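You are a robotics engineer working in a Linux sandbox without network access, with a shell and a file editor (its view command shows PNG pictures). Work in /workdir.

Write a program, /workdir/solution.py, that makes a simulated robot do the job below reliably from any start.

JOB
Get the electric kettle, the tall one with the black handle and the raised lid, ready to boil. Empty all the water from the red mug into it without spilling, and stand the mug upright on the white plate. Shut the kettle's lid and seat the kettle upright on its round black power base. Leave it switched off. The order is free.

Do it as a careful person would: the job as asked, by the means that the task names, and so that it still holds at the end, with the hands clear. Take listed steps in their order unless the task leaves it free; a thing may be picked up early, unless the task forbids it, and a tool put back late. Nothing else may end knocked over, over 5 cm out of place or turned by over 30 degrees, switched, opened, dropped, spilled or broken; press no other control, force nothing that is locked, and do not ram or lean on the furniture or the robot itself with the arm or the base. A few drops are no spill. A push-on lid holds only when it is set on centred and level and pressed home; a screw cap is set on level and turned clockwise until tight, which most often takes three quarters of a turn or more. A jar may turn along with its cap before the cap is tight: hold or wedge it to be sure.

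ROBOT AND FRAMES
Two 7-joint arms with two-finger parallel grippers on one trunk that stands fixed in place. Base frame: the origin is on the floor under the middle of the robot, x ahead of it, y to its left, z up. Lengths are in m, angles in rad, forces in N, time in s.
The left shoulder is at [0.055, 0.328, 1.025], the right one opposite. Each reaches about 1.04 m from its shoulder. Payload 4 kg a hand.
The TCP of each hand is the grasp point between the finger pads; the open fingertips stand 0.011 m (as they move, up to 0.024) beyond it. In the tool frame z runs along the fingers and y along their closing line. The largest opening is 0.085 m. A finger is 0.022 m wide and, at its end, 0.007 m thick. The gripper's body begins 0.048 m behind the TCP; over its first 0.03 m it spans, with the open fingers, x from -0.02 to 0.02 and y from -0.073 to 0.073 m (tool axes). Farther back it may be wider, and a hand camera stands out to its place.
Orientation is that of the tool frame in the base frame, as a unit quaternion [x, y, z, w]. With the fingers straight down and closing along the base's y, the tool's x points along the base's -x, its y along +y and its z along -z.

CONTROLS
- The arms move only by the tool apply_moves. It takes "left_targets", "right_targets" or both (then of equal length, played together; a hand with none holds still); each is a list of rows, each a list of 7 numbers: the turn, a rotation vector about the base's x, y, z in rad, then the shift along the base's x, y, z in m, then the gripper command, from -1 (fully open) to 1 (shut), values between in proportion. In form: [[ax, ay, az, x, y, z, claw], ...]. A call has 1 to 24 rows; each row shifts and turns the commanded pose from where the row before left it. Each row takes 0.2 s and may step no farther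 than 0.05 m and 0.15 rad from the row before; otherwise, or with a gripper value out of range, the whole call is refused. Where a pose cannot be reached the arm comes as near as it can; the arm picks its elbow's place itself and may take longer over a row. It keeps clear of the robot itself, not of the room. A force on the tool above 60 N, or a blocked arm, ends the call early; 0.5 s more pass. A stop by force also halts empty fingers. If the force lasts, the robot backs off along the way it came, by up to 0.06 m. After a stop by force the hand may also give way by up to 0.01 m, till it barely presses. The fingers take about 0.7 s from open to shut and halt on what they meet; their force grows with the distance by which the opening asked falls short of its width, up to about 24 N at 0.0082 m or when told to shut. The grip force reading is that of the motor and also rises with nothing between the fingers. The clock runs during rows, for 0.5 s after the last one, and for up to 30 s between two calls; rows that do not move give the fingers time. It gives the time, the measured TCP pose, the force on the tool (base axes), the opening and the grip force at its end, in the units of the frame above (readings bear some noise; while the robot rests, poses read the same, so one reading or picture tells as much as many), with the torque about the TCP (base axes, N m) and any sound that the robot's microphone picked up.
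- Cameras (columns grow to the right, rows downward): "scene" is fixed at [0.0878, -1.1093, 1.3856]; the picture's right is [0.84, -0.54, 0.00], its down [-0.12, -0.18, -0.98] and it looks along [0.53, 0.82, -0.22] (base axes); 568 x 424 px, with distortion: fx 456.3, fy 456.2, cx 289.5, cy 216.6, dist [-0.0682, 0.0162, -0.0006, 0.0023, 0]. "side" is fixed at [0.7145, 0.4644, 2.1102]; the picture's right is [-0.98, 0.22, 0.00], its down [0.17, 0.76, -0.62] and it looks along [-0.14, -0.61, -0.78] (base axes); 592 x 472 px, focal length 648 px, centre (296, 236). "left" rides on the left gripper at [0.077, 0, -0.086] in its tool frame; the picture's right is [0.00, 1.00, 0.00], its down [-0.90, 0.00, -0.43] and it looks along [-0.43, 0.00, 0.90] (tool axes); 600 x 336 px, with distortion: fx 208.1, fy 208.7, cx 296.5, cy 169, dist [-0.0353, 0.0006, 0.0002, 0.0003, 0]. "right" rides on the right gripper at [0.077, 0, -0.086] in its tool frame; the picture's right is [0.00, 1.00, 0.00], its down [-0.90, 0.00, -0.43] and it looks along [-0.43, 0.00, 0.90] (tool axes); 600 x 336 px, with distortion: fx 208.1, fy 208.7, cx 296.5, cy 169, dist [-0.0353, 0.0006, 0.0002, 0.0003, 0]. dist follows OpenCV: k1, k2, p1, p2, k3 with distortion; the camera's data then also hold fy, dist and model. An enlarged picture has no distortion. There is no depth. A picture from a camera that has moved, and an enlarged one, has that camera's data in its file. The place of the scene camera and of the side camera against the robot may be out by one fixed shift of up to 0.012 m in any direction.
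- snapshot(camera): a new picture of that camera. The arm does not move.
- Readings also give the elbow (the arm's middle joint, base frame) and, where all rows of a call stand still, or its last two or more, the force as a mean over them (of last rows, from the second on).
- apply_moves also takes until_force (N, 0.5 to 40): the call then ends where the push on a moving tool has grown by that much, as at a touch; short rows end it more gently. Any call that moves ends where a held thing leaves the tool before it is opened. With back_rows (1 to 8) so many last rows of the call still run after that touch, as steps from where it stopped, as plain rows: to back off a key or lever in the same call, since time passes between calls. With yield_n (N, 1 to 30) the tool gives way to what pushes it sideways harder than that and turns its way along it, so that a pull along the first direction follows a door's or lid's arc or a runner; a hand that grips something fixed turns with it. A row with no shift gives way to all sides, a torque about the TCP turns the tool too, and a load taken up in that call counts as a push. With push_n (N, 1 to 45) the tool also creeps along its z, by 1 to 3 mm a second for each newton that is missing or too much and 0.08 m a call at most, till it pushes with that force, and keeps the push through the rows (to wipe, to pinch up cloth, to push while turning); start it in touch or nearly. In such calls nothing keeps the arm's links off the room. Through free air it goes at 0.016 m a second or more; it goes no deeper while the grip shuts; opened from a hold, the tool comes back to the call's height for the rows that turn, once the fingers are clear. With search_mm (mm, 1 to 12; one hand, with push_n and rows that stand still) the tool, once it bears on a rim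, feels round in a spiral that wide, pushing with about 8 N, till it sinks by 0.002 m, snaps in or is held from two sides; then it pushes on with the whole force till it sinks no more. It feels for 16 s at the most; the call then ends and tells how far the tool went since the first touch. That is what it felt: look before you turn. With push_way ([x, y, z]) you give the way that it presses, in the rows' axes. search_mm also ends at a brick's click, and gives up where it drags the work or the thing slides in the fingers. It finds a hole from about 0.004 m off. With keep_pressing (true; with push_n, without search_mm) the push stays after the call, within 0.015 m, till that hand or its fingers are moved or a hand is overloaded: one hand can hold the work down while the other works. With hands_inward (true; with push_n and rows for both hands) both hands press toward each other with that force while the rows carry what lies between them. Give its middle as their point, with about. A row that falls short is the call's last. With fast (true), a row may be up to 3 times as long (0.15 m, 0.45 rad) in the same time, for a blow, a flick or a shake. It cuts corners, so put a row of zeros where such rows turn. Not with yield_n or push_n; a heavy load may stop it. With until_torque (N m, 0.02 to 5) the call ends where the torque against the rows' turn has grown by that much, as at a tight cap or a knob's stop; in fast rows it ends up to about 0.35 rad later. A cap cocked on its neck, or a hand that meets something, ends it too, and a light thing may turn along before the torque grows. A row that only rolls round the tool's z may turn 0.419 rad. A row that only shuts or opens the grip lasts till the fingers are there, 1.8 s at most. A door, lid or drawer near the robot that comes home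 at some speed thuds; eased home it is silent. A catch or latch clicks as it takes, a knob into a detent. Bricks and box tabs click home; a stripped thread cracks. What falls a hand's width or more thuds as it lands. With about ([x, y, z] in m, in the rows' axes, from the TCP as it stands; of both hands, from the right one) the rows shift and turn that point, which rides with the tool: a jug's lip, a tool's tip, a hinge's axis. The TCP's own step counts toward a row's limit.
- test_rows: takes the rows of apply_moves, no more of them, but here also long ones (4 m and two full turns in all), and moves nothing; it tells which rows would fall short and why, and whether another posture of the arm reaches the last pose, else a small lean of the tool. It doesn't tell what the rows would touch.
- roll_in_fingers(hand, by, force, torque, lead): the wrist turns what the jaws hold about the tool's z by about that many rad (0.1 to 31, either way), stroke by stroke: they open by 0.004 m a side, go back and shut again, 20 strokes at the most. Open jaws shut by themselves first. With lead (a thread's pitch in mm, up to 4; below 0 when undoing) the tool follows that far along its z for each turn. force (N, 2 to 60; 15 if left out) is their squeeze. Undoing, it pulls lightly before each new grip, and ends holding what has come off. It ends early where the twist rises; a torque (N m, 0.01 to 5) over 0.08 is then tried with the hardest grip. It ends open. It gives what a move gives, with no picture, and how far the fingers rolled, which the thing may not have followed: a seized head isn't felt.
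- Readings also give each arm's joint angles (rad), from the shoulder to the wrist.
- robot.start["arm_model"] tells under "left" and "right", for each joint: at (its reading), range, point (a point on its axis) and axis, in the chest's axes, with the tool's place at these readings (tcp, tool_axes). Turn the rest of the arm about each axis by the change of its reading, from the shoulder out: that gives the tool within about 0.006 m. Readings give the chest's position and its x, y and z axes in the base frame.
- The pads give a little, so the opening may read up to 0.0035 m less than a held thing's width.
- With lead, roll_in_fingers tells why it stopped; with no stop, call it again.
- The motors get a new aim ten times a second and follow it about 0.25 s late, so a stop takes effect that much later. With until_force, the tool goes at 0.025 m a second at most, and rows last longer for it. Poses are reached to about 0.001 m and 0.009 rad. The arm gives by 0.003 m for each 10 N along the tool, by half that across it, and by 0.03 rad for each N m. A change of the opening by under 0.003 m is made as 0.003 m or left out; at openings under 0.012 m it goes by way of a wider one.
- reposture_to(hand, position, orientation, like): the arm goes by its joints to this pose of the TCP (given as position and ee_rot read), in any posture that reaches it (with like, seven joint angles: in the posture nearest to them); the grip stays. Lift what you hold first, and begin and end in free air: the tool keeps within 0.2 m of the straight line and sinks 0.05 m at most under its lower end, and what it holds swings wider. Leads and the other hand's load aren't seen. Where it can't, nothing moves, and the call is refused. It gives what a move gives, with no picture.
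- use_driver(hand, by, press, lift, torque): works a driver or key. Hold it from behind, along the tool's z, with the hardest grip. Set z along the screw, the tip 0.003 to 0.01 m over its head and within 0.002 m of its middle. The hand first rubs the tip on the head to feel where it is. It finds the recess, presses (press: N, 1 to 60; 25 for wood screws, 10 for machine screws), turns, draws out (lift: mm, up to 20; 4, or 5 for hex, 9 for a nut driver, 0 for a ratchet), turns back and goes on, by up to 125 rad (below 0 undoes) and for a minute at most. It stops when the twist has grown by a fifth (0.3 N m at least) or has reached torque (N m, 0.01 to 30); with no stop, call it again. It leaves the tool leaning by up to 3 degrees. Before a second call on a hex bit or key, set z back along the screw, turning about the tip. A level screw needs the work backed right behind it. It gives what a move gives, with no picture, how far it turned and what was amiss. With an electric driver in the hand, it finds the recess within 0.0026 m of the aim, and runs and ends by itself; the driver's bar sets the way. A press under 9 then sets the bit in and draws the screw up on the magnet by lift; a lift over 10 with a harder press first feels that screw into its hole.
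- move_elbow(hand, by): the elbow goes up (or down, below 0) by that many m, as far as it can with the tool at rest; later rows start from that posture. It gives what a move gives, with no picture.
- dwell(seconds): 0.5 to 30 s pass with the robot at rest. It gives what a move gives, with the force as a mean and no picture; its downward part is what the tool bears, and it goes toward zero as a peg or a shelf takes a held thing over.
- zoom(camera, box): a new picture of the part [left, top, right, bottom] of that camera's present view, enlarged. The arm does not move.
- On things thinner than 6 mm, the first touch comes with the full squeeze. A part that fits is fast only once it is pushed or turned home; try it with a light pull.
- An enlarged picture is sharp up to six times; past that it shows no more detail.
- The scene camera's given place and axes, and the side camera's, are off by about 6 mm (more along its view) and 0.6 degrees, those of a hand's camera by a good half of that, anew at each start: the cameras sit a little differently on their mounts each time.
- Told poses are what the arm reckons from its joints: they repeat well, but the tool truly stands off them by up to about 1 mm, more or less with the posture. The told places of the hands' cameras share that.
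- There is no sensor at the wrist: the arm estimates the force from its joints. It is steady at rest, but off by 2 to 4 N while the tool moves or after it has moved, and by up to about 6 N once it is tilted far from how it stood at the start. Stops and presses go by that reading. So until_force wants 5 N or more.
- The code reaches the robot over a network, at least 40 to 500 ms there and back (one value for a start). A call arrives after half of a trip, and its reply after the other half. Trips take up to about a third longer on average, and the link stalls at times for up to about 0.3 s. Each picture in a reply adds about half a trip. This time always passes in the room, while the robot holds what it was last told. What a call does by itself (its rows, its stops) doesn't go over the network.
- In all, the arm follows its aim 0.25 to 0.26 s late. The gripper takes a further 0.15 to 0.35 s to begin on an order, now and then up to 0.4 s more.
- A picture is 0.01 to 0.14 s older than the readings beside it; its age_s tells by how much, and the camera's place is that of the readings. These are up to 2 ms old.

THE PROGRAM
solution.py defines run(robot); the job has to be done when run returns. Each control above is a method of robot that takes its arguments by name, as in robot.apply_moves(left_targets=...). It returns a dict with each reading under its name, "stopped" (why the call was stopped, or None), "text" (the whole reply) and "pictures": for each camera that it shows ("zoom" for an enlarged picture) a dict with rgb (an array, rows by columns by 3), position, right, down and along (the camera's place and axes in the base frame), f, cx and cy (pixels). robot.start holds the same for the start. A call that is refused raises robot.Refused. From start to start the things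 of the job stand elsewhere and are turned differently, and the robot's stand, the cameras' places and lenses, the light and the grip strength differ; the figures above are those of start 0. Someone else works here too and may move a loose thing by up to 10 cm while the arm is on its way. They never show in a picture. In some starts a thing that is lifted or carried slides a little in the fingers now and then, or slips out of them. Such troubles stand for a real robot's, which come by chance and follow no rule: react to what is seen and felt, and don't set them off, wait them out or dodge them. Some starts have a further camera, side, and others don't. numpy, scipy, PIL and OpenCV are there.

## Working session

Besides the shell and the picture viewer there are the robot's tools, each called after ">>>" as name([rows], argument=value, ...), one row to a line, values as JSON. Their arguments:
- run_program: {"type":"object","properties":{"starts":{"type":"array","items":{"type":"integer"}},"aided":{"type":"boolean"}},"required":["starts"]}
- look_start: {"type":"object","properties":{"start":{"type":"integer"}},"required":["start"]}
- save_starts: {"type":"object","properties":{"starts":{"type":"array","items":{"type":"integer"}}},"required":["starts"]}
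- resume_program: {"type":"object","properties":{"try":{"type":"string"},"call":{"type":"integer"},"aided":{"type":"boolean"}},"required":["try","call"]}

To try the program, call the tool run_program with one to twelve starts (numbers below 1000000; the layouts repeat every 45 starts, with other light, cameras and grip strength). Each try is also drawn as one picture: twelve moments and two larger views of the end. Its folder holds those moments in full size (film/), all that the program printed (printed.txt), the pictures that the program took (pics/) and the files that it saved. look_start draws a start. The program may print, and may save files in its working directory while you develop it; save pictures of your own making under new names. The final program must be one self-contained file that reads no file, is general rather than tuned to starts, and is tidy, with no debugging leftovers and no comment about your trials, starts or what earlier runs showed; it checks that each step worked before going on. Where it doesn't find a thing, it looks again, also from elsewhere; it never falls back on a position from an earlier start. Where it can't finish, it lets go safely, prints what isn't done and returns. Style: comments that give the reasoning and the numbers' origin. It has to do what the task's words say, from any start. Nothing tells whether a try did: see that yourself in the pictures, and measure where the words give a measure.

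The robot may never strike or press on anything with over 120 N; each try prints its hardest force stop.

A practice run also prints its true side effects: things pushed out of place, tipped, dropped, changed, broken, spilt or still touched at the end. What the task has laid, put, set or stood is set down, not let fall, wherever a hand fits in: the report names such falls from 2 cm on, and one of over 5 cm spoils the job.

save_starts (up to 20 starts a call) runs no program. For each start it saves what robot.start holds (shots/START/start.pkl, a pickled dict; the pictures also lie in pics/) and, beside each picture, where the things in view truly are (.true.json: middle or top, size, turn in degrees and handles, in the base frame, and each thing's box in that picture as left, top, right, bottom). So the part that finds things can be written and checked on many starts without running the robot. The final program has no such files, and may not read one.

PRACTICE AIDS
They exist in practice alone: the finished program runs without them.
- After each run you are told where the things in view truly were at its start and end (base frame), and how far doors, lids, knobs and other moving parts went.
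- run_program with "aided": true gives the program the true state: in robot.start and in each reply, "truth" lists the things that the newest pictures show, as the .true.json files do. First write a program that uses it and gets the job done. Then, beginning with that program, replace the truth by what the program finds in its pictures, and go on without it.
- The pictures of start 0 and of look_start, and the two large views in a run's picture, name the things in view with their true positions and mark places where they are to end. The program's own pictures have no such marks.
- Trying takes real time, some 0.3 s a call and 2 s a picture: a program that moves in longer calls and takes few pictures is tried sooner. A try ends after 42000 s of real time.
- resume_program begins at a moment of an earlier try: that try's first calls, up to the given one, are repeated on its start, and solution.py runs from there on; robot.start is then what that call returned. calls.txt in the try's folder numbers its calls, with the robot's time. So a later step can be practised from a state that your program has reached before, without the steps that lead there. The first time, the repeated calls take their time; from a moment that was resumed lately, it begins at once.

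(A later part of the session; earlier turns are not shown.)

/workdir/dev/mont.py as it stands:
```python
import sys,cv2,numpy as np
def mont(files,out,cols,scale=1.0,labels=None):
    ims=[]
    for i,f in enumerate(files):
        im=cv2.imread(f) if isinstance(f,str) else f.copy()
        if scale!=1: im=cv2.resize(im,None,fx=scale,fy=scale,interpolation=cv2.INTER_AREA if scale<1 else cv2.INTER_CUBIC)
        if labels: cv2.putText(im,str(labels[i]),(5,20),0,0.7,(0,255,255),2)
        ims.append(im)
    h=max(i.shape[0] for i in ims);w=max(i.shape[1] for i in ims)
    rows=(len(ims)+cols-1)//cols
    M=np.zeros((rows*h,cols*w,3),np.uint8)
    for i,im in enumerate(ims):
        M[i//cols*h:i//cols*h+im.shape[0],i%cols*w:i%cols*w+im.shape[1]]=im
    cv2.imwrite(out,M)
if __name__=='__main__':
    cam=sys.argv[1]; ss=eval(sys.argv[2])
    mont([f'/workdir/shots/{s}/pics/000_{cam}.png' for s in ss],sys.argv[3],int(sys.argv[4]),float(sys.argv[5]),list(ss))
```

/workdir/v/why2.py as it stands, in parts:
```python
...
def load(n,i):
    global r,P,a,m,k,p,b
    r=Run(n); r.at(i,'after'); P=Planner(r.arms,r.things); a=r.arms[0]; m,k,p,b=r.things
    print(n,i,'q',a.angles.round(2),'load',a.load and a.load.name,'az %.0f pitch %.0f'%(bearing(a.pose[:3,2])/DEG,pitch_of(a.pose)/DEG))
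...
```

```bash
cd /workdir && cat src/h_handling.py
```

```text
# ---------------------------------------------------------------- handling things

class Retry(Exception):
    """Something was not as expected; the step begins anew after a fresh look."""


class Changed(Retry):
    """The plan was not at fault: a thing has moved or slid."""


class NoWay(Retry):
    """The arm cannot get at a thing where it stands."""


# Two rounds of looking: for each stop, the lookouts that the hands go to.
ROUNDS = [[{"right": 0, "left": 0}, {"right": 1}, {"right": 2, "left": 0}],
          [{"right": 3, "left": 1}, {"right": 4, "left": 2}, {"right": 1, "left": 0}]]
SHUT = 0.004  # fingers that are closer than this hold nothing
# A way to turn a vessel on the spot: the pose that it leaves, its cost, and the plans for its first swivel.
Turn = namedtuple("Turn", "thing pose effort plans")
EASY, HARD = 1.5, 10  # a plan that costs less is not worth turning anything for; one that costs more, worth many turns


class Handling:
    """Moves that check themselves: getting about, taking, carrying and setting down."""

    def __init__(self, robot):
        self.arms = self.right, self.left = Arm(robot, "right"), Arm(robot, "left")
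        self.things = self.mug, self.kettle, self.plate, self.base = Mug(), Kettle(), Plate(), Base()
        self.planner = Planner(self.arms, self.things)
        self.eyes = Eyes(robot, self.arms, self.things)
        self.missing = list(self.things)
        self.grip = self.gap = None  # the tool in the frame of the thing last taken, and the opening before
        self.trail = []  # where that thing stood, and its poses since then

    # Looking

    def find(self):
        """Looks for the missing things from one lookout after another."""
        for stops in ROUNDS:
            self.eyes.hunt(self.missing)
            for stop in stops:
                arms = [arm for arm in self.arms[::-1] if arm.side in stop]
                for arm in arms:
                    if not arm.load:
                        self.post(arm, stop[arm.side])
                self.eyes.glance([self.eyes.hands[arm] for arm in arms])
            if len(self.missing) == len(self.things):
                self.eyes.calibrate()
            self.missing = [thing for thing in self.missing if not self.eyes.identify(thing)]
            if not self.missing:
                return
        raise Failed(f"the {self.missing[0].name} was not found")

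    def see(self, *things, spin=False):
        for thing in things:
            if not self.eyes.look(thing, spin):
                self.missing.append(thing)
                raise Retry(f"the {thing.name} is not to be seen")

    def check_unmoved(self, planned, shift):
        for thing, before in planned.items():
            if not alike(before, thing.pose, shift, 12 * DEG):
                raise Changed(f"the {thing.name} has moved")

    def swung(self, arm):
        """Fingers that have closed to the bar's own thickness no longer hold the kettle like a fork."""
        return arm.load is self.kettle and SHUT < arm.gap < Kettle.GRIP.width - 0.007

    def watch(self, arm):
        """Sees how the load hangs, if need be from elsewhere; one that cannot be seen is put down."""
        load, other = arm.load, self.other(arm)
        if self.swung(arm):
            raise Changed("the kettle has swung round in the fingers")
        seen = self.eyes.look(load) or self.post(other, 1) and self.eyes.look(load)
        self.post(other)
        if not seen:
            if arm.gap > SHUT:
                self.put_back(arm)
            raise Retry(f"the {load.name} is not seen in the hand")

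    # Getting about

    def other(self, arm):
        return self.left if arm is self.right else self.right

    def travel(self, arm, goal, angles=None):
        """From one high pose to another: straight if that ends in the posture wanted, else by the joints."""
        path = line(arm.pose, goal, 12)
        postures, slack = arm.chain.follow(arm.angles[None], path[None])
        links = arm.chain.links(postures[0])
        free = links[:, 4, 2].min() > 1.13 and to_polyline(links, MAST).min() > 0.11
        direct = slack[0] > 0.1 and free and (angles is None or np.abs(postures[0, -1] - angles).max() < 0.3)
        if direct and arm.can_follow(path) and not arm.move(goal, step=0.04, turn=0.13) and arm.at(goal):
            return True
        if angles is None:
            angles = arm.chain.easiest(goal)
        if arm.reposture(angles, goal):
            return True
        for way in ([goal], [raised(arm, aimed(arm.chain.shoulder + [0.4, 0, 0], 0, 50 * DEG)), goal]):
            path = route([arm.pose, *way], [8] * len(way))[1:]
            if arm.can_follow(path) and not arm.move(path):
                arm.reposture(angles, goal)
                return arm.at(goal)
        return False

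    def post(self, arm, number=0):
        goal = LOOKOUTS[arm.side][number]
        return arm.at(goal) or self.travel(arm, goal)

    def go(self, arm, path, **options):
        """Moves along a path. A load bends the arm a little, so the end need only be near."""
        stopped = arm.move(path, **options)
        if stopped or not alike(arm.pose, np.reshape(path, (-1, 4, 4))[-1], 0.025 if arm.load else 0.008, 0.15):
            raise Retry(stopped or "the arm fell short")

    def begin(self, plans):
        """Takes the arm down the first leg of the best plan that the robot itself can follow."""
        planned = {thing: thing.pose for thing in (self.mug, self.kettle)}
        for plan in plans[:8]:
            arm = plan.arm
            self.post(self.other(arm))
            if self.travel(arm, plan.paths[0][0], plan.angles) and arm.can_follow(np.concatenate(plan.paths)):
                arm.set_gap(plan.gap)
                for thing in planned:
                    self.eyes.look(thing)
                self.check_unmoved(planned, 0.012)
                self.go(arm, plan.paths[0])
                return plan
        raise NoWay("no way found for the arm")

    def confirmed(self, plans):
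        """The best plan from the arm's present posture that the robot itself can follow."""
        return next((plan for plan in plans[:12] if plan.arm.can_follow(np.concatenate(plan.paths))), None)

    def back_out(self, arm):
        """Takes an empty hand out from between the things; failing a plan, well back along its fingers."""
        if origin(arm.pose)[2] < HIGH - 0.02:
            plan = self.confirmed(self.planner.exits(arm))
            arm.move(plan.paths[0][-1] if plan else backed(arm.pose, 2 * BACK), step=0.012)

    def rise(self, arm):
        if origin(arm.pose)[2] < HIGH - 0.02:
            arm.move(raised(arm, arm.pose))

    # Taking and setting down

    def take(self, plans, grasps):
        """Goes in for a grasp in stages, following small shifts of the thing, and shuts the fingers."""
        thing, planned = grasps.thing, grasps.thing.pose
        plan = self.begin(plans)
        arm, self.grip, self.gap = plan.arm, inverse(planned) @ plan.paths[1][-1], grasps.gap
        for short, options in ((0.045, {"step": 0.012}), (0, {"step": 0.005, "until_force": 9})):
            self.see(thing, spin=short > 0)
            self.check_unmoved({thing: planned}, 0.015)
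            self.go(arm, backed(thing.pose @ self.grip, short), **options)
        arm.set_gap(0)
        if abs(arm.gap - grasps.width) > 0.007:
            arm.set_gap(grasps.gap)
            raise Retry(f"the fingers missed the {thing.name}")
        arm.load, arm.hold, self.trail = thing, inverse(arm.pose) @ thing.pose, [thing.pose]
        return plan

    def carry(self, arm, frames, step=0.015, turn=0.06):
        """Takes the load through these poses, and looks at it."""
        self.go(arm, frames @ inverse(arm.hold), step=step, turn=turn)
        self.watch(arm)

    def lift(self, arm):
        """Raises the load a little at a time, since it sags as it takes its weight, till it hangs free."""
        thing = arm.load
        floor, thing.lifted = thing.bottom(thing.pose), True
        aim = thing.pose @ pose(turn=[np.sign(arm.hold[2, 1]) * thing.TIP, 0, 0])
        for _ in range(5):
            self.carry(arm, thing.at_height(aim, floor + thing.RISE), step=0.005)
            aim = thing.carried(thing.pose)
            if alike(thing.pose, aim, 1, 0.07) and thing.bottom(thing.pose) > floor + thing.RISE / 2:
                return
        raise Retry(f"the {thing.name} does not hang free")

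    def convey(self, arm, uses, target):
        """Takes the load through the first three legs of a carry; gives its poses for the fourth."""
        plan = self.confirmed(self.planner.go_on(arm, uses))
        if not plan:
            self.put_back(arm)
            raise Retry("no way found to carry it on")
        load, hold, aim = arm.load, arm.hold, target.pose
        for path in plan.paths[:3]:
            self.trail.append(load.pose)
            self.carry(arm, path @ hold)
            if target in self.things:
                self.see(target)
            self.check_unmoved({target: aim}, 0.01)
            if not alike(hold, arm.hold, 0.012, 8 * DEG):
                raise Changed(f"the {load.name} has slid in the fingers")
        return target.pose @ inverse(aim) @ plan.paths[3] @ hold

    def land(self, arm, rest):
        """Lands the load's nose and lets the load tip level about it; says whether it stands."""
        thing, hanging = arm.load, arm.force[2]
        landed = thing.landing(thing.pose, rest) @ inverse(arm.hold)
        level = shifted(landed, origin(rest @ inverse(arm.hold)) - origin(landed))
        # The arm springs back by up to 1 mm for each N that it is relieved of.
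        path = [shifted(landed, 0.005 * UP), landed, level, shifted(level, -0.035 * UP)]
        stopped = arm.move(path, step=0.003, until_force=thing.WEIGHT + 4)
        for _ in range(5):  # after such a stop the hand gives way, and so takes up part of the weight again
            if stopped and arm.force[2] < hanging + thing.WEIGHT - 5:
                arm.move(shifted(arm.pose, -0.003 * UP))
        return bool(stopped) or arm.force[2] > hanging + max(thing.WEIGHT - 5, 4)

    def set_down(self, arm, seat):
        thing = arm.load
        rest = seat @ standing([0, 0, 0], yaw_of(thing.pose))
        arm.move(shifted(thing.landing(thing.carried(thing.pose), rest), 0.015 * UP) @ inverse(arm.hold), step=0.006)
        self.watch(arm)
        if not self.land(arm, rest):
            raise Retry(f"the {thing.name} met nothing to stand on")
        self.release(arm, rest)

    def put_back(self, arm):
        """Takes the load back the way it came, sets it down where it stood and lets go."""
        thing, (rest, *way) = arm.load, self.trail
        above = shifted(thing.landing(thing.carried(thing.pose), rest), thing.RISE * UP)
        arm.move(shifted(np.array([*way[::-1], above]), 0.01 * UP) @ inverse(arm.hold), step=0.015, turn=0.06)
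        self.eyes.look(thing)
        self.land(arm, rest)
        self.release(arm, rest)

    def stand_up(self, arm):
        """Sets down a kettle that has swung out beyond the fingers and hangs aslant in their pinch.

        It is lowered till its foot bears, and rocked back about that point while it pivots between the pads.
        """
        kettle = self.kettle
        self.eyes.recapture(arm)
        arm.move(kettle.at_height(kettle.pose, COUNTER) @ inverse(arm.hold), step=0.005, until_force=6)
        axis = unit(np.cross(kettle.pose[:3, 2], UP))
        toe = kettle.place + Kettle.FOOT * np.cross(kettle.pose[:3, 2], axis)
        rocking = turned(kettle.pose, toe, np.outer(np.linspace(0, tilt_of(kettle.pose), 7)[1:], axis))
        rigid = rocking @ inverse(arm.hold)
        path = line(arm.pose, aimed(origin(rigid[-1]), bearing(rigid[-1, :3, 2]), 15 * DEG), len(rigid))
        path[:, :3, 3] = origin(rigid)
        for tool in path:
            arm.move(tool, step=0.005, turn=0.05, until_force=15)
        kettle.pose, self.grip = rocking[-1], inverse(rocking[-1]) @ path[-1]
        self.release(arm, kettle.pose)

    def centre(self, arm, thing, rest):
        """Centres the open fingers on what they held, if it is still there; says whether it is.

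        A thing that is not seen standing may hang aslant from a finger, and is let down to its place.
        """
        seen = self.eyes.look(thing, spin=True)
        if not seen:
            arm.move(rest @ self.grip, step=0.005, turn=0.05, until_force=8)
        if (seen or self.eyes.look(thing, spin=True)) and alike(arm.pose, thing.pose @ self.grip, 0.04, 0.6):
            arm.move(thing.pose @ self.grip, step=0.005, turn=0.05, until_force=8)
            return True
        return not seen

    def release(self, arm, rest):
        """Opens and backs out. A finger may hook the handle, so the hand rises only once it is seen to be free."""
        thing, arm.load = arm.load, None
        arm.set_gap(self.gap)
        for tried in range(3):
            if not self.centre(arm, thing, rest) and tried:
                break
            self.back_out(arm)
        self.rise(arm)

    def recover(self):
        """Brings the hands into a state from which a step can begin."""
        for arm in self.arms:
            if self.swung(arm):
                self.stand_up(arm)
            load = arm.load
            # Fingers that have shut have lost their load, unless its handle still hangs on them.
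            if load and arm.gap < SHUT and not (self.eyes.look(load) and load.bottom(load.pose) > COUNTER + 0.025):
                self.release(arm, load.pose)
            if not arm.load:
                self.back_out(arm)
                self.rise(arm)

    # Turning vessels to where the arm can work with them

    def grasps_to_turn(self, thing):
        return self.planner.by_body() if thing is self.mug else self.planner.by_handle(thing, thing.GRIP_TO_TURN)

    def swivel_plans(self, thing, yaw):
        """Plans for either arm that turn a thing on the spot a good deal nearer to a yaw."""
        grasps = self.grasps_to_turn(thing)
        uses = self.planner.swivels(grasps, yaw)
        return sorted((plan for arm in self.arms for plan in self.planner.fetch(arm, grasps, uses, False)),
                      key=lambda plan: plan.cost) if uses else []

    def swivel(self, thing, plans):
        before = thing.pose
        plan = self.take(plans, self.grasps_to_turn(thing))
        arm = plan.arm
        arm.move(thing.pose @ inverse(before) @ plan.paths[2], step=0.012, turn=0.07)
        self.release(arm, thing.pose)
        self.see(thing)

    def supposing(self, poses, planning):
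        """The plans that there would be with things at other poses."""
        before = {thing: thing.pose for thing in poses}
        for thing in poses:
            thing.pose = poses[thing]
        plans = planning()
        for thing in poses:
            thing.pose = before[thing]
        return plans

    def turn_options(self, thing, yaws, most):
        """What up to so many swivels toward each yaw would achieve."""
        for yaw in np.array(yaws) * DEG:
            turn = Turn(thing, thing.pose, 0, None)
            for _ in range(most):
                plans = self.supposing({thing: turn.pose}, lambda: self.swivel_plans(thing, yaw))
                if not plans:
                    break
                reached = plans[0].paths[2][-1] @ inverse(plans[0].paths[1][-1]) @ turn.pose
                turn = Turn(thing, reached, turn.effort + 1 + plans[0].cost / 2, turn.plans or plans)
                yield turn

    def arranged(self, planning, aims, limit=np.inf):
        """The plans for a step, after turning vessels toward some of their aims if that is worth it.

        There are none if turns and step together would cost more than the limit.
        """
        plans = planning()
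        for _ in range(5):
            least, chosen = plans[0].cost if plans else np.inf, None
            if least < EASY:
                break
            most = 3 if least > HARD else 1
            options = [[None, *self.turn_options(thing, yaws, most)] for thing, yaws in aims.items()]
            mixes = [[turn for turn in mix if turn] for mix in product(*options)][1:]
            efforts = [sum(turn.effort for turn in mix) for mix in mixes]
            for effort, mix in sorted(zip(efforts, mixes), key=lambda pair: pair[0]):
                if effort < least - 0.3:
                    found = self.supposing({turn.thing: turn.pose for turn in mix}, planning)
                    if found and effort + found[0].cost < least:
                        least, chosen = effort + found[0].cost, mix[0]
            if least > limit:
                return []
            if not chosen:
                break
            self.swivel(chosen.thing, chosen.plans)
            plans = planning()
        return plans

    def pick_up(self, thing, uses, aims, limit=np.inf):
        """Has the right hand hold a vessel in a way that lets it go on; it may do so already."""
        if self.right.load is not thing:
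            self.see(*self.things, spin=True)
            grasps = self.planner.by_handle(thing, thing.GRIP)
            plans = self.arranged(lambda: self.planner.fetch(self.right, grasps, uses, True), aims, limit)
            self.take(plans, grasps)
            self.lift(self.right)
            # A handle that pries the fingers apart may slide off their tips if they point down.
            if self.right.gap > grasps.width + 0.007 and pitch_of(self.right.pose) > 11 * DEG and not self.planner.wary:
                self.planner.wary = True
                self.put_back(self.right)
                raise Changed(f"the {thing.name} hangs loosely")
```

```bash
cd /workdir && cat src/i_job.py; for s in 30 36 39 4; do echo == $s; grep -B3 -A3 RETRY runs/031_start$s/out.txt | cut -c1-220; done
```

```text
# ---------------------------------------------------------------- the job

MUG_AIMS = [-50, 180, -110]  # the yaws (in degrees) at which the mug's handle suits the right hand


class Job(Handling):
    """The job's steps. Each can be begun anew at any point, and ends with a check of its result."""

    def __init__(self, robot):
        super().__init__(robot)
        self.placed = set()  # the vessels that have been seen to stand well
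        self.base_home = None  # where the power base was first seen
        self.shoves_left = 3

    def deliver(self, thing, dish, aims, done):
        if self.right.load or not done():
            uses = self.planner.deliveries(thing, dish)
            self.pick_up(thing, uses, {thing: aims})
            self.convey(self.right, uses, dish)
            self.set_down(self.right, dish.seat())
            if not done():
                raise Retry(f"the {thing.name} does not stand well on the {dish.name}")

    def base_on_plate(self):
        """On the plate's rim it slants by about 10 degrees; beside it, by no more than its cord makes it."""
        return self.base.overlaps(self.plate) and tilt_of(self.base.pose) > 5 * DEG

    def clear_plate(self):
        """A base that lies on the plate's rim would lever the plate up under the kettle's weight.

        It is pushed off, if that leaves it well within the 0.05 m by which a thing may be moved.
        The job can be done without this, so it is given up after a few tries.
        """
        plate, base = self.plate, self.base
        if self.base_home is None:
            self.base_home = base.place
        beside = plate.place + (Plate.RADIUS + Base.RADIUS) * unit((base.place - plate.place) * [1, 1, 0])
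        if self.shoves_left and self.base_on_plate() and norm(beside - self.base_home) < 0.04:
            self.shoves_left -= 1
            planned = {plate: plate.pose, base: base.pose}
            plan = self.begin(self.planner.shoves(self.right))
            self.see(plate, base)
            self.check_unmoved(planned, 0.006)
            plan.arm.move(plan.paths[1], step=0.004, until_force=12)
            self.recover()
            base.pose = standing(beside)
            self.see(plate, base)
            if self.base_on_plate():
                raise Retry("the power base still lies on the plate")

    def mug_in_reach(self):
        """The hand needs about 0.05 m beside the kettle to get at a mug behind it."""
        self.see(self.mug, self.kettle)
        sight = np.array([self.right.chain.shoulder * [1, 1, 0] + COUNTER * UP, self.mug.place])
        return to_polyline(self.kettle.place, sight) > Kettle.RADIUS + 0.045

    def check_lid_up(self):
        """No water may go onto a shut lid. Before giving up, both hands look again from their lookouts."""
        if not self.eyes.lid_raised():
            self.put_back(self.right)
            self.post(self.right)
            self.see(self.kettle)
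            raise Retry("the lid is not seen") if self.eyes.lid_raised() else Failed("the lid has fallen shut")

    def empty_mug(self):
        arm, mug = self.right, self.mug
        if arm.load is not mug:
            # A kettle that hides the mug goes aside, toward the plate: between two things that stand on it,
            # the worktop is sure to go on. At 0.26 m it leaves the hand 0.09 m between itself and the plate.
            beside_plate = self.plate.place + 0.26 * unit((self.kettle.place - self.plate.place) * [1, 1, 0])
            self.deliver(self.kettle, Spot(beside_plate), [110, -70], self.mug_in_reach)
        aims = {self.kettle: [110, 60, 160, -30], mug: MUG_AIMS}  # at these yaws the raised lid is out of the way
        try:
            self.pick_up(mug, self.planner.pours, aims, np.inf if mug in self.placed else 2 * HARD)
        except NoWay:
            self.place_mug()  # on the plate it has room all round, and it leaves the kettle free to be turned
            raise
        tilting = self.convey(arm, self.planner.pours, self.kettle)
        self.check_lid_up()
        if not arm.can_follow(tilting @ inverse(arm.hold)):
            raise Retry("the arm cannot tip the mug from here")
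        way_back = [*tilting[-2::-1], mug.pose, mug.carried(mug.pose)]
        try:
            # One brisk move: water that runs slowly clings to the mug's wall and drips off its foot.
            self.carry(arm, tilting, step=0.05, turn=0.08)
            if tilt_of(mug.pose) < POUR - 4 * DEG:  # the mug has sagged in the fingers
                self.carry(arm, tilting[-1])
            arm.rest(1.5)
            if tilt_of(mug.pose) < POUR - 8 * DEG:
                raise Retry("the mug was not tipped far enough")
        finally:
            if arm.load:
                arm.move([frame @ inverse(arm.hold) for frame in way_back if tilt_of(frame) <= tilt_of(mug.pose)],
                         step=0.02, turn=0.09)

    def stands_on(self, thing, dish, offset):
        """Whether a vessel stands level with its dish and this near to its place on it."""
        self.see(thing, dish)
        on_seat = inverse(dish.seat()) @ thing.pose
        miss = norm(origin(on_seat)[:2])
        # A kettle that is off centre and leans by 3 degrees has a foot on the base's rim, unless the base rocks.
        on_rim = dish is self.base and miss > 0.004 and tilt_of(dish.pose) < 1.5 * DEG
        tilt = 2.5 * DEG if on_rim else 9 * DEG
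        slack = 1.5 if thing in self.placed else 1  # so that noise does not undo an earlier verdict
        if miss < slack * offset and tilt_of(on_seat) < slack * tilt:
            self.placed.add(thing)
            return True
        return False

    def mug_placed(self):
        return self.stands_on(self.mug, self.plate, 0.03)

    def kettle_seated(self):
        return self.stands_on(self.kettle, self.base, 0.008)

    def place_mug(self):
        self.deliver(self.mug, self.plate, MUG_AIMS, self.mug_placed)

    def seat_kettle(self):
        self.deliver(self.kettle, self.base, [140, 180, 80, -70], self.kettle_seated)

    def reach_lid(self, moves):
        """Brings shut fingers to the start of a move at the lid; gives the arm and the legs that remain."""
        def planning():
            plans = moves(self.right)
            if not plans or plans[0].cost > EASY:
                plans = sorted(plans + moves(self.left), key=lambda plan: plan.cost)
            return plans

        plans = self.arranged(planning, {self.kettle: [110, 180, -90]})
        planned = self.kettle.pose
        plan = self.begin(plans)
        self.see(self.kettle)
        self.check_unmoved({self.kettle: planned}, 0.012)
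        return plan.arm, [shifted(path, self.kettle.place - origin(planned)) for path in plan.paths[1:]]

    def shut_lid(self):
        self.see(self.kettle, self.mug)
        if self.kettle.lid:
            arm, (push, away) = self.reach_lid(self.planner.nudges)
            self.go(arm, push, step=0.008)
            self.go(arm, away)
            if self.eyes.lid_raised():
                raise Retry("the lid stayed up")
        arm, (down, away) = self.reach_lid(self.planner.presses)
        arm.heard, strokes = "", 0
        touched = arm.move([down[0], shifted(down[-1], -0.012 * UP)], step=0.004, until_force=6)
        # Each stroke adds about 4 N. The stiffest catch takes 40 N; one that is home already stays silent.
        while touched and "click" not in arm.heard and arm.force[2] < 45 and strokes < 14:
            arm.play([[0, 0, 0, 0, 0, -0.004, arm.claw]])
            strokes += 1
        latched = "click" in arm.heard or arm.force[2] >= 45
        arm.move(shifted(arm.pose, (0.01 + 0.004 * strokes) * UP), step=0.01)
        arm.move(away)
        if not latched:
            self.kettle.lid = Kettle.RAISED  # a nudge does no harm if it is down after all
            raise Retry("the lid did not latch")

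    def attempt(self, step):
        self.planner.whim = 0
        for _ in range(12):
            try:
                if self.missing:
                    self.find()
                return step()
            except Retry as trouble:
                reason = str(trouble)
                self.planner.whim += 0 if isinstance(trouble, Changed) else 0.4
                self.recover()
        raise Failed(reason)

    def work(self, open_steps):
        """Does the steps, striking each from the list; then sees that all still holds with the hands clear."""
        for arm in self.arms:
            arm.move(raised(arm, arm.pose), step=0.04)
        while open_steps:
            self.attempt(open_steps[0])
            del open_steps[0]
        for step in (self.place_mug, self.seat_kettle):
            open_steps.append(step)
            self.post(self.right)
            self.attempt(step)
            open_steps.clear()


def run(robot):
    job = Job(robot)
    open_steps = [job.clear_plate, job.empty_mug, job.place_mug, job.shut_lid, job.seat_kettle]
    try:
        job.work(open_steps)
        print("Done: mug emptied and on the plate, lid shut, kettle on its base.")
    except Exception as reason:  # whatever the cause, a load must not be left in the air
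        print(f"Not done: {', '.join(step.__name__.replace('_', ' ') for step in open_steps)} ({reason}).")
        for arm in job.arms:
            if arm.load:
                job.put_back(arm)
== 30
  156 [138/104]    look kettle ok a0.83/1630 e(-1 0 0) y-10/-10 t0/0  1.0s #28
  163 [143/108]    look mug ok a0.79/474 e(-1 0 -0) y176/176 t4/4  HELD gap0.0120 F[ 1.  2. -4.] 0.6s #29
  163 [147/112]    look kettle ok a0.82/1152 e(-1 0 0) y-10/-10 t0/0  0.9s #30
  163 [147/112] RETRY the mug has slid in the fingers [ 1.  2. -4.] 0.012
  163 [147/112] empty_mug
  163 [147/112] convey right  kettle F [ 1.  2. -4.] gap 0.012
  163 [147/112]    go_on 1.2
== 36
  331 [308/218]    look power base ok a0.76/337 e(-2 0 2) t1/0  0.3s #75
  337 [312/221]    look kettle ok a0.77/909 e(-1 -0 1) y-121/-121 t1/1  HELD gap0.0391 F[ -2.  -0. -14.] tq0.88 z0.041 0.8s #76
  337 [314/223]    look power base ok a0.73/229 e(-2 0 2) t1/0  0.3s #77
  337 [314/223] RETRY the kettle has slid in the fingers [ -2.  -0. -14.] 0.0391
  337 [314/223] seat_kettle
  337 [314/223] convey right  power base F [ -2.  -0. -14.] gap 0.0391
  337 [314/223]    go_on 0.8
== 39
  535 [518/376]    look kettle ok a0.70/1209 e(-2 -1 -0) y56/56 t4/4  0.5s #96
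  535 [521/379]    look power base ok a0.49/244 e(-2 5 -4) t9/5  0.3s #97
  535 [521/379]    on seat [-0.006 -0.009  0.005] tilt 4.4 False
  535 [521/379] RETRY the kettle does not stand well on the power base [-2. -2.  1.] 0.0552
  535 [521/379] seat_kettle
  535 [521/379] stands_on kettle power base 
  535 [525/383]    look kettle ok a0.70/1213 e(-2 -1 -0) y56/56 t4/4  0.7s #98
--
  564 [578/425]    look power base ok a0.52/295 e(-4 6 2) t5/5  0.3s #110
  568 [583/429]    look kettle ok a0.70/791 e(-2 -2 -0) y61/61 t4/4  HELD gap0.0384 F[  0.  -2. -15.] tq0.91 z0.052 0.4s #111
  568 [586/432]    look power base ok a0.52/343 e(-4 6 2) t5/5  0.2s #112
  568 [586/432] RETRY the kettle has slid in the fingers [  0.  -2. -15.] 0.0384
  568 [586/432] seat_kettle
  568 [586/432] convey right  power base F [  0.  -2. -15.] gap 0.0384
  568 [586/432]    go_on 0.4
== 4
  109 [99/77]    look mug ok a0.76/232 e(-0 1 0) y-84/-84 t0/0  0.9s #21
  112 [100/77]    exit 2.0 [-0.046 -0.014  0.015]
  114 [105/80]    look mug ok a0.82/273 e(-0 1 0) y-84/-84 t0/0  1.2s #22
  119 [106/80] RETRY no way found to carry it on [-0.  1. -2.] 0.0243
  119 [106/80] empty_mug
  119 [109/83]    look mug ok a0.83/204 e(-1 1 0) y-84/-84 t0/0  0.3s #23
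  119 [113/87]    look kettle ok a0.79/1666 e(-1 0 0) y24/23 t0/0  1.1s #24
```

```bash
cd /workdir && cat v/tb.py; python v/tb.py 2>&1 | tail -70; ls runs/031_start36 runs/031_start36/film; cat dev/build.sh
```

```text
import pickle,glob,os,numpy as np
np.set_printoptions(precision=3,suppress=True)
for r in sorted(glob.glob('runs/02[2-9]*')+glob.glob('runs/03*')):
    if not os.path.exists(r+'/log.pkl'): continue
    L=pickle.load(open(r+'/log.pkl','rb')); L=L[0] if isinstance(L,tuple) else L
    B=[e['T']['kettle base'] for e in L if 'kettle base' in e.get('T',{})]
    if B and B[0]['tilt']>=3:
        a,b=B[0],B[-1]; far=max(np.linalg.norm(np.array(x['centre'])-a['centre']) for x in B)
        print(r,np.array(b['centre'])-a['centre'],'max %.3f'%far,'tilt',a['tilt'],b['tilt'],'yaw',a['yaw'],b['yaw'],a['foot_top_z'],b['foot_top_z'])
runs/022_start1 [ 0.     0.    -0.001] max 0.001 tilt 6 6 yaw -131.0 -130.0 [0.918, 0.959] [0.918, 0.958]
runs/022_start13 [0. 0. 0.] max 0.000 tilt 5 5 yaw 100.0 100.0 [0.917, 0.958] [0.917, 0.958]
runs/022_start20 [ 0.002  0.    -0.003] max 0.004 tilt 3 0 yaw 108.0 106.0 [0.918, 0.953] [0.92, 0.943]
runs/022_start36 [-0.024  0.15  -0.012] max 0.152 tilt 10 0 yaw 118.0 82.0 [0.916, 0.971] [0.92, 0.943]
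runs/022_start7 [ 0.001  0.002 -0.005] max 0.005 tilt 171 174 yaw 87.0 87.0 [0.918, 0.969] [0.917, 0.962]
runs/023_start20 [0. 0. 0.] max 0.000 tilt 3 3 yaw 108.0 108.0 [0.918, 0.953] [0.918, 0.953]
runs/024_start1 [ 0.015 -0.008 -0.003] max 0.017 tilt 6 4 yaw -131.0 -133.0 [0.918, 0.959] [0.918, 0.954]
runs/024_start13 [ 0.001  0.001 -0.006] max 0.006 tilt 5 0 yaw 100.0 99.0 [0.917, 0.958] [0.92, 0.943]
runs/024_start36 [0.001 0.    0.   ] max 0.001 tilt 10 10 yaw 118.0 118.0 [0.916, 0.971] [0.916, 0.971]
runs/025_start15 [-0.007 -0.009 -0.01 ] max 0.015 tilt 9 0 yaw 55.0 53.0 [0.913, 0.971] [0.92, 0.943]
runs/025_start18 [ 0.    -0.006 -0.005] max 0.008 tilt 5 0 yaw 116.0 118.0 [0.916, 0.959] [0.92, 0.943]
runs/025_start36 [ 0.004  0.001 -0.006] max 0.007 tilt 10 4 yaw 118.0 118.0 [0.916, 0.971] [0.918, 0.956]
runs/025_start39 [ 0.001 -0.001 -0.005] max 0.005 tilt 10 5 yaw 66.0 66.0 [0.913, 0.971] [0.916, 0.958]
runs/025_start7 [ 0.002 -0.001 -0.004] max 0.005 tilt 171 174 yaw 87.0 87.0 [0.918, 0.969] [0.917, 0.962]
runs/026_start1 [ 0.002 -0.002 -0.001] max 0.003 tilt 6 6 yaw -131.0 -129.0 [0.918, 0.959] [0.918, 0.958]
runs/026_start13 [0. 0. 0.] max 0.000 tilt 5 5 yaw 100.0 100.0 [0.917, 0.958] [0.917, 0.958]
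runs/026_start15 [ 0.001 -0.001 -0.006] max 0.006 tilt 9 4 yaw 55.0 53.0 [0.913, 0.971] [0.917, 0.954]
runs/026_start18 [-0.001 -0.001 -0.003] max 0.003 tilt 5 2 yaw 116.0 117.0 [0.916, 0.959] [0.918, 0.95]
runs/026_start23 [-0.002 -0.002 -0.004] max 0.005 tilt 177 180 yaw 160.0 160.0 [0.919, 0.951] [0.92, 0.943]
runs/026_start39 [ 0.002 -0.001 -0.005] max 0.005 tilt 10 4 yaw 66.0 65.0 [0.913, 0.971] [0.918, 0.955]
runs/028_start36 [ 0.027  0.001 -0.009] max 0.028 tilt 10 2 yaw 118.0 116.0 [0.916, 0.971] [0.919, 0.95]
runs/028_start81 [ 0.019  0.    -0.009] max 0.021 tilt 10 2 yaw 123.0 123.0 [0.913, 0.972] [0.918, 0.95]
runs/030_start15 [ 0.001  0.001 -0.005] max 0.005 tilt 9 5 yaw 55.0 54.0 [0.913, 0.971] [0.917, 0.957]
runs/030_start36 [ 0.032  0.001 -0.012] max 0.034 tilt 10 0 yaw 118.0 116.0 [0.916, 0.971] [0.92, 0.943]
runs/031_start15 [ 0.    -0.001 -0.006] max 0.006 tilt 9 4 yaw 55.0 53.0 [0.913, 0.971] [0.917, 0.956]
runs/031_start36 [ 0.033  0.001 -0.012] max 0.035 tilt 10 0 yaw 118.0 117.0 [0.916, 0.971] [0.92, 0.943]
runs/031_start39 [-0.008 -0.006 -0.011] max 0.015 tilt 10 0 yaw 66.0 64.0 [0.913, 0.971] [0.92, 0.943]
runs/031_start36:
calls.txt
film
film.png
log.pkl
out.txt
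pics
printed.txt
solution.py

runs/031_start36/film:
00_0s.png
01_21s.png
02_52s.png
03_68s.png
04_108s.png
05_130s.png
06_168s.png
07_204s.png
08_239s.png
09_280s.png
10_337s.png
11_388s.png
#!/bin/bash
# usage: build.sh [extra dev files...]   -> solution.py
cd /workdir; cat src/*.py "$@" > solution.py; python3 -m py_compile solution.py
```

```bash
cd /workdir && ls runs/031_start39/pics | head -30; ls runs/031_start39/pics | tail -12; cat dev/pm.py; cat dev/wrap.py | head -120
```

```text
000_left.json
000_left.png
000_right.json
000_right.png
000_scene.json
000_scene.png
000_side.json
000_side.png
009_left.json
009_left.png
010_right.json
010_right.png
011_zoom.json
011_zoom.png
012_zoom.json
012_zoom.png
013_zoom.json
013_zoom.png
014_zoom.json
014_zoom.png
015_zoom.json
015_zoom.png
016_zoom.json
016_zoom.png
017_zoom.json
017_zoom.png
018_zoom.json
018_zoom.png
021_right.json
021_right.png
691_zoom.json
691_zoom.png
692_zoom.json
692_zoom.png
693_zoom.json
693_zoom.png
694_zoom.json
694_zoom.png
695_zoom.json
695_zoom.png
696_zoom.json
696_zoom.png
import sys,glob; sys.path.insert(0,'/workdir/dev')
from mont import mont
# usage: pm.py RUN "[indices by order, start pictures left out]" cols scale
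run=sys.argv[1]; cols=int(sys.argv[3]); sc=float(sys.argv[4]) if len(sys.argv)>4 else 1
d=f'/workdir/runs/{run}'
al=[f for f in sorted(glob.glob(f'{d}/pics/*.png')) if '/000_' not in f]
ids=range(len(al)) if sys.argv[2]=='all' else eval(sys.argv[2])
fs=[al[i] for i in ids if -len(al)<=i<len(al)]
mont(fs,'/workdir/v/a.png',cols,sc,[f'{i}' for i in ids][:len(fs)]); print(len(al))


# ======== dev only
import pickle, sys, traceback, time as _time
NAMES = {'mug': 'mug', 'kettle': 'electric kettle', 'plate': 'side plate', 'power base': 'kettle base'}
MID = {'mug': [.0182, 0, .0475], 'kettle': [.032, 0, .111], 'plate': [0, 0, .01], 'power base': [0, 0, .0115]}
np.set_printoptions(precision=3, suppress=True, linewidth=200)
class Spy:
    def __init__(s, robot):
        s.r = robot; s.start = robot.start; s.Refused = robot.Refused; s.T = {}; s.n = 0; s.t = 0; s.pics = 0; s.fresh = set(); s.lines = []
        s.take(robot.start, 'start')
    def take(s, r, name):
        s.t = r.get('time', s.t)
        for t in r.get('truth', []): s.T[t['name']] = t; s.fresh.add(t['name'])
        if name not in ('zoom', 'snapshot', 'start'):
            for l in r['text'].split('\n'):
                if l and not l.startswith(('time', 'left_', 'right_', 'chest', 'truth', 'right joints', 'left joints')) and 'would reach' not in l and 'every row' not in l and 'as much as was asked' not in l:
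                    say('    >', name[:4], l[:170])
        return r
    def __getattr__(s, name):
        def call(**k):
            s.n += 1; s.pics += name in ('zoom', 'snapshot')
            try: return s.take(getattr(s.r, name)(**k), name)
            except s.Refused as e: say('    REFUSED', name, str(e)[:150]); raise
        return call
SPY = JOB = None; LOG = []; VIEWS = {}
def say(*a): print('%5.0f [%d/%d]' % (SPY.t, SPY.n, SPY.pics) if SPY else '', *a, flush=True)
def err(t):
    T = SPY.T.get(NAMES[t.name])
    if T is None or t.pose is None: return ''
    d = (apply(t.pose, np.array([MID[t.name]]))[0] - T['centre']) * 1000
    return 'e(%.0f %.0f %.0f)' % tuple(d) + (' y%.0f/%.0f' % (yaw_of(t.pose) / DEG, T['yaw']) if t.HANDLE is not None else '') + ' t%.0f/%d' % (tilt_of(t.pose) / DEG, T['tilt']) + ('' if NAMES[t.name] in SPY.fresh else ' old')
def state():
    return dict(things={t.name: t.pose for t in JOB.things}, lid=JOB.kettle.lid, errors={c.name: c.error for c in JOB.eyes.cameras},
                arms={a.side: (a.pose, a.angles, a.gap, a.load and a.load.name, a.hold) for a in JOB.arms})
_vinit = View.__init__
def vinit(s, camera, picture, blockers):
    _vinit(s, camera, picture, blockers); s.number = SPY.pics
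    if len(blockers): VIEWS[SPY.pics] = (camera.name, blockers.astype(np.float32))
View.__init__ = vinit
_agree = refine; LAST = [0, 0]
def refine(*a, **k):
    LAST[:] = _agree(*a, **k); return tuple(LAST)
def logged(name):
    f = getattr(Eyes, name)
    def g(s, *a, **k):
        e = dict(what=name, thing=a[0].name if a and isinstance(a[0], Thing) else None, first=SPY.pics + 1, before=state(), call=SPY.n); SPY.fresh = set(); c = _time.process_time()
        out = f(s, *a, **k)
        e.update(last=SPY.pics, after=state(), out=out, T={k: v for k, v in SPY.T.items() if 'kettle' in k or k in NAMES.values()}); LOG.append(e)
        if e['thing']:
            held = [x for x in JOB.arms if x.load is a[0]]
            extra = ' HELD gap%.4f F%s' % (held[0].gap, held[0].force.round(0)) if held else ''
            if held and a[0] is JOB.kettle: extra += ' tq%.2f z%.3f' % (held[0].chain.strain(held[0].angles[None], 17, a[0].place)[0], a[0].bottom(a[0].pose) - COUNTER)
            say('  ', name, a[0].name, 'ok' if out else 'NOT SEEN', 'a%.2f/%d' % tuple(LAST), err(a[0]), extra, '%.1fs' % (_time.process_time() - c), '#%d' % (len(LOG) - 1))
        elif name == 'lid_raised': say('   lid', out, SPY.T.get('kettle lid', {}).get('now'), '#%d' % (len(LOG) - 1))
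        elif name == 'recapture': say('   recapture', 'a%.2f/%d' % tuple(LAST), err(s.kettle), origin(inverse(a[0].hold)), '#%d' % (len(LOG) - 1))
        elif name == 'calibrate': say('   trusted', [c.name for c in s.trusted()])
        return out
    setattr(Eyes, name, g)
for n in ('look', 'identify', 'lid_raised', 'glance', 'calibrate', 'recapture'): logged(n)
def told(name):
    f = getattr(Job, name)
    def g(s, *a, **k):
        say(name, *[x.name if isinstance(x, Thing) else x.side if isinstance(x, Arm) else '' for x in a], *(['F', a[0].force.round(0), 'gap', a[0].gap] if a and isinstance(a[0], Arm) else []))
        if name == 'begin' and a[0]:
            p = a[0][0]; z = p.paths[1][-1][:3, 2]; say('   plan %s cost %.1f az %.0f pitch %.0f' % (p.arm.side, p.cost, bearing(z) / DEG, np.arcsin(-z[2]) / DEG))
        out = f(s, *a, **k)
        if name == 'find': say('   spot', s.plate.spot)
        if name == 'stands_on': o = inverse(a[1].seat()) @ a[0].pose; say('   on seat', origin(o), 'tilt %.1f' % (tilt_of(o) / DEG), out)
        if name == 'convey':
            say('   end pose: tilt %.0f yaw %.0f' % (tilt_of(out[-1]) / DEG, yaw_of(out[0]) / DEG), origin(out[-1]) - a[2].place, 'q', a[0].angles.round(1))
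        return out
    setattr(Job, name, g)
for n in ('find', 'clear_plate', 'empty_mug', 'place_mug', 'shut_lid', 'seat_kettle', 'swivel', 'begin', 'lift', 'convey', 'set_down', 'release', 'put_back', 'stands_on', 'stand_up'):
    _name = n; told(n); getattr(Job, n).__name__ = n
_go = Planner.go_on
def go_on(s, arm, uses):
    p = _go(s, arm, uses); say('   go_on', '%.1f' % p[0].cost if p else 'none'); return p
Planner.go_on = go_on
_ex = Planner.exits
def exits(s, arm):
    p = _ex(s, arm); say('   exit', '%.1f %s' % (p[0].cost, origin(p[0].paths[0][-1]) - origin(arm.pose)) if p else 'NONE'); return p
Planner.exits = exits
_rinit = Retry.__init__
Retry.__init__ = lambda s, m: (say('RETRY', m, JOB.right.force.round(0), JOB.right.gap), _rinit(s, m))[1]
_work = Job.work
def work(s, steps):
    try: _work(s, steps)
    except Exception: traceback.print_exc(file=sys.stdout); raise
Job.work = work
_jinit = Job.__init__
def jinit(s, robot):
    global JOB; JOB = s; _jinit(s, robot)
Job.__init__ = jinit
_run = run
def run(robot):
    global SPY
    real = sys.stdout; sys.stdout = open('out.txt', 'w')
    try:
        SPY = Spy(robot); _run(SPY)
    except Exception: traceback.print_exc(file=sys.stdout)
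    finally:
        say('end'); pickle.dump((LOG, VIEWS), open('log.pkl', 'wb')); sys.stdout.close(); sys.stdout = real
```

```bash
cd /workdir && cat > v/cord.py <<'E'
import pickle,glob,json,sys,numpy as np,cv2
from PIL import Image, ImageDraw
rows=[]
for r in sys.argv[1:]:
    f=sorted(glob.glob(f'runs/{r}/film/*.png'))
    a,b=Image.open(f[0]).convert('RGB'),Image.open(f[-1]).convert('RGB')
    im=Image.new('RGB',(a.width*2,a.height)); im.paste(a,(0,0)); im.paste(b,(a.width,0)); ImageDraw.Draw(im).text((5,25),r,fill='yellow'); rows.append(im)
W=max(i.width for i in rows); out=Image.new('RGB',(W,sum(i.height for i in rows))); y=0
for i in rows: out.paste(i,(0,y)); y+=i.height
out.save('v/a.png'); print(out.size)
E
python v/cord.py 031_start36 031_start39 025_start15; python - <<'E'
import pickle
L=pickle.load(open('/workdir/runs/031_start39/log.pkl','rb'))[0]
print(L[0]['T']['kettle base']); print(L[-1]['T']['kettle base'])
import json,glob
d=json.load(open(sorted(glob.glob('/workdir/shots/39/pics/*scene.true.json'))[0]))
print([t['name'] for t in (d if isinstance(d,list) else d.get('things',d))])
E
```

```text
(1280, 1200)
{'name': 'kettle base', 'centre': [0.756, -0.326, 0.942], 'size': [0.156, 0.156, 0.023], 'yaw': 66.0, 'tilt': 10, 'foot_top_z': [0.913, 0.971]}
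{'name': 'kettle base', 'centre': [0.748, -0.332, 0.931], 'size': [0.156, 0.156, 0.023], 'yaw': 64.0, 'tilt': 0, 'foot_top_z': [0.92, 0.943]}
['mug', 'electric kettle', 'side plate', 'kettle lid', 'kettle base', 'hob screw', 'hob screw', 'hob screw', 'insulating tape', 'hob screw', 'screw dish', 'hob screw', 'hob screw', 'tool drawer', 'kettle switch', 'cooker knob']
```

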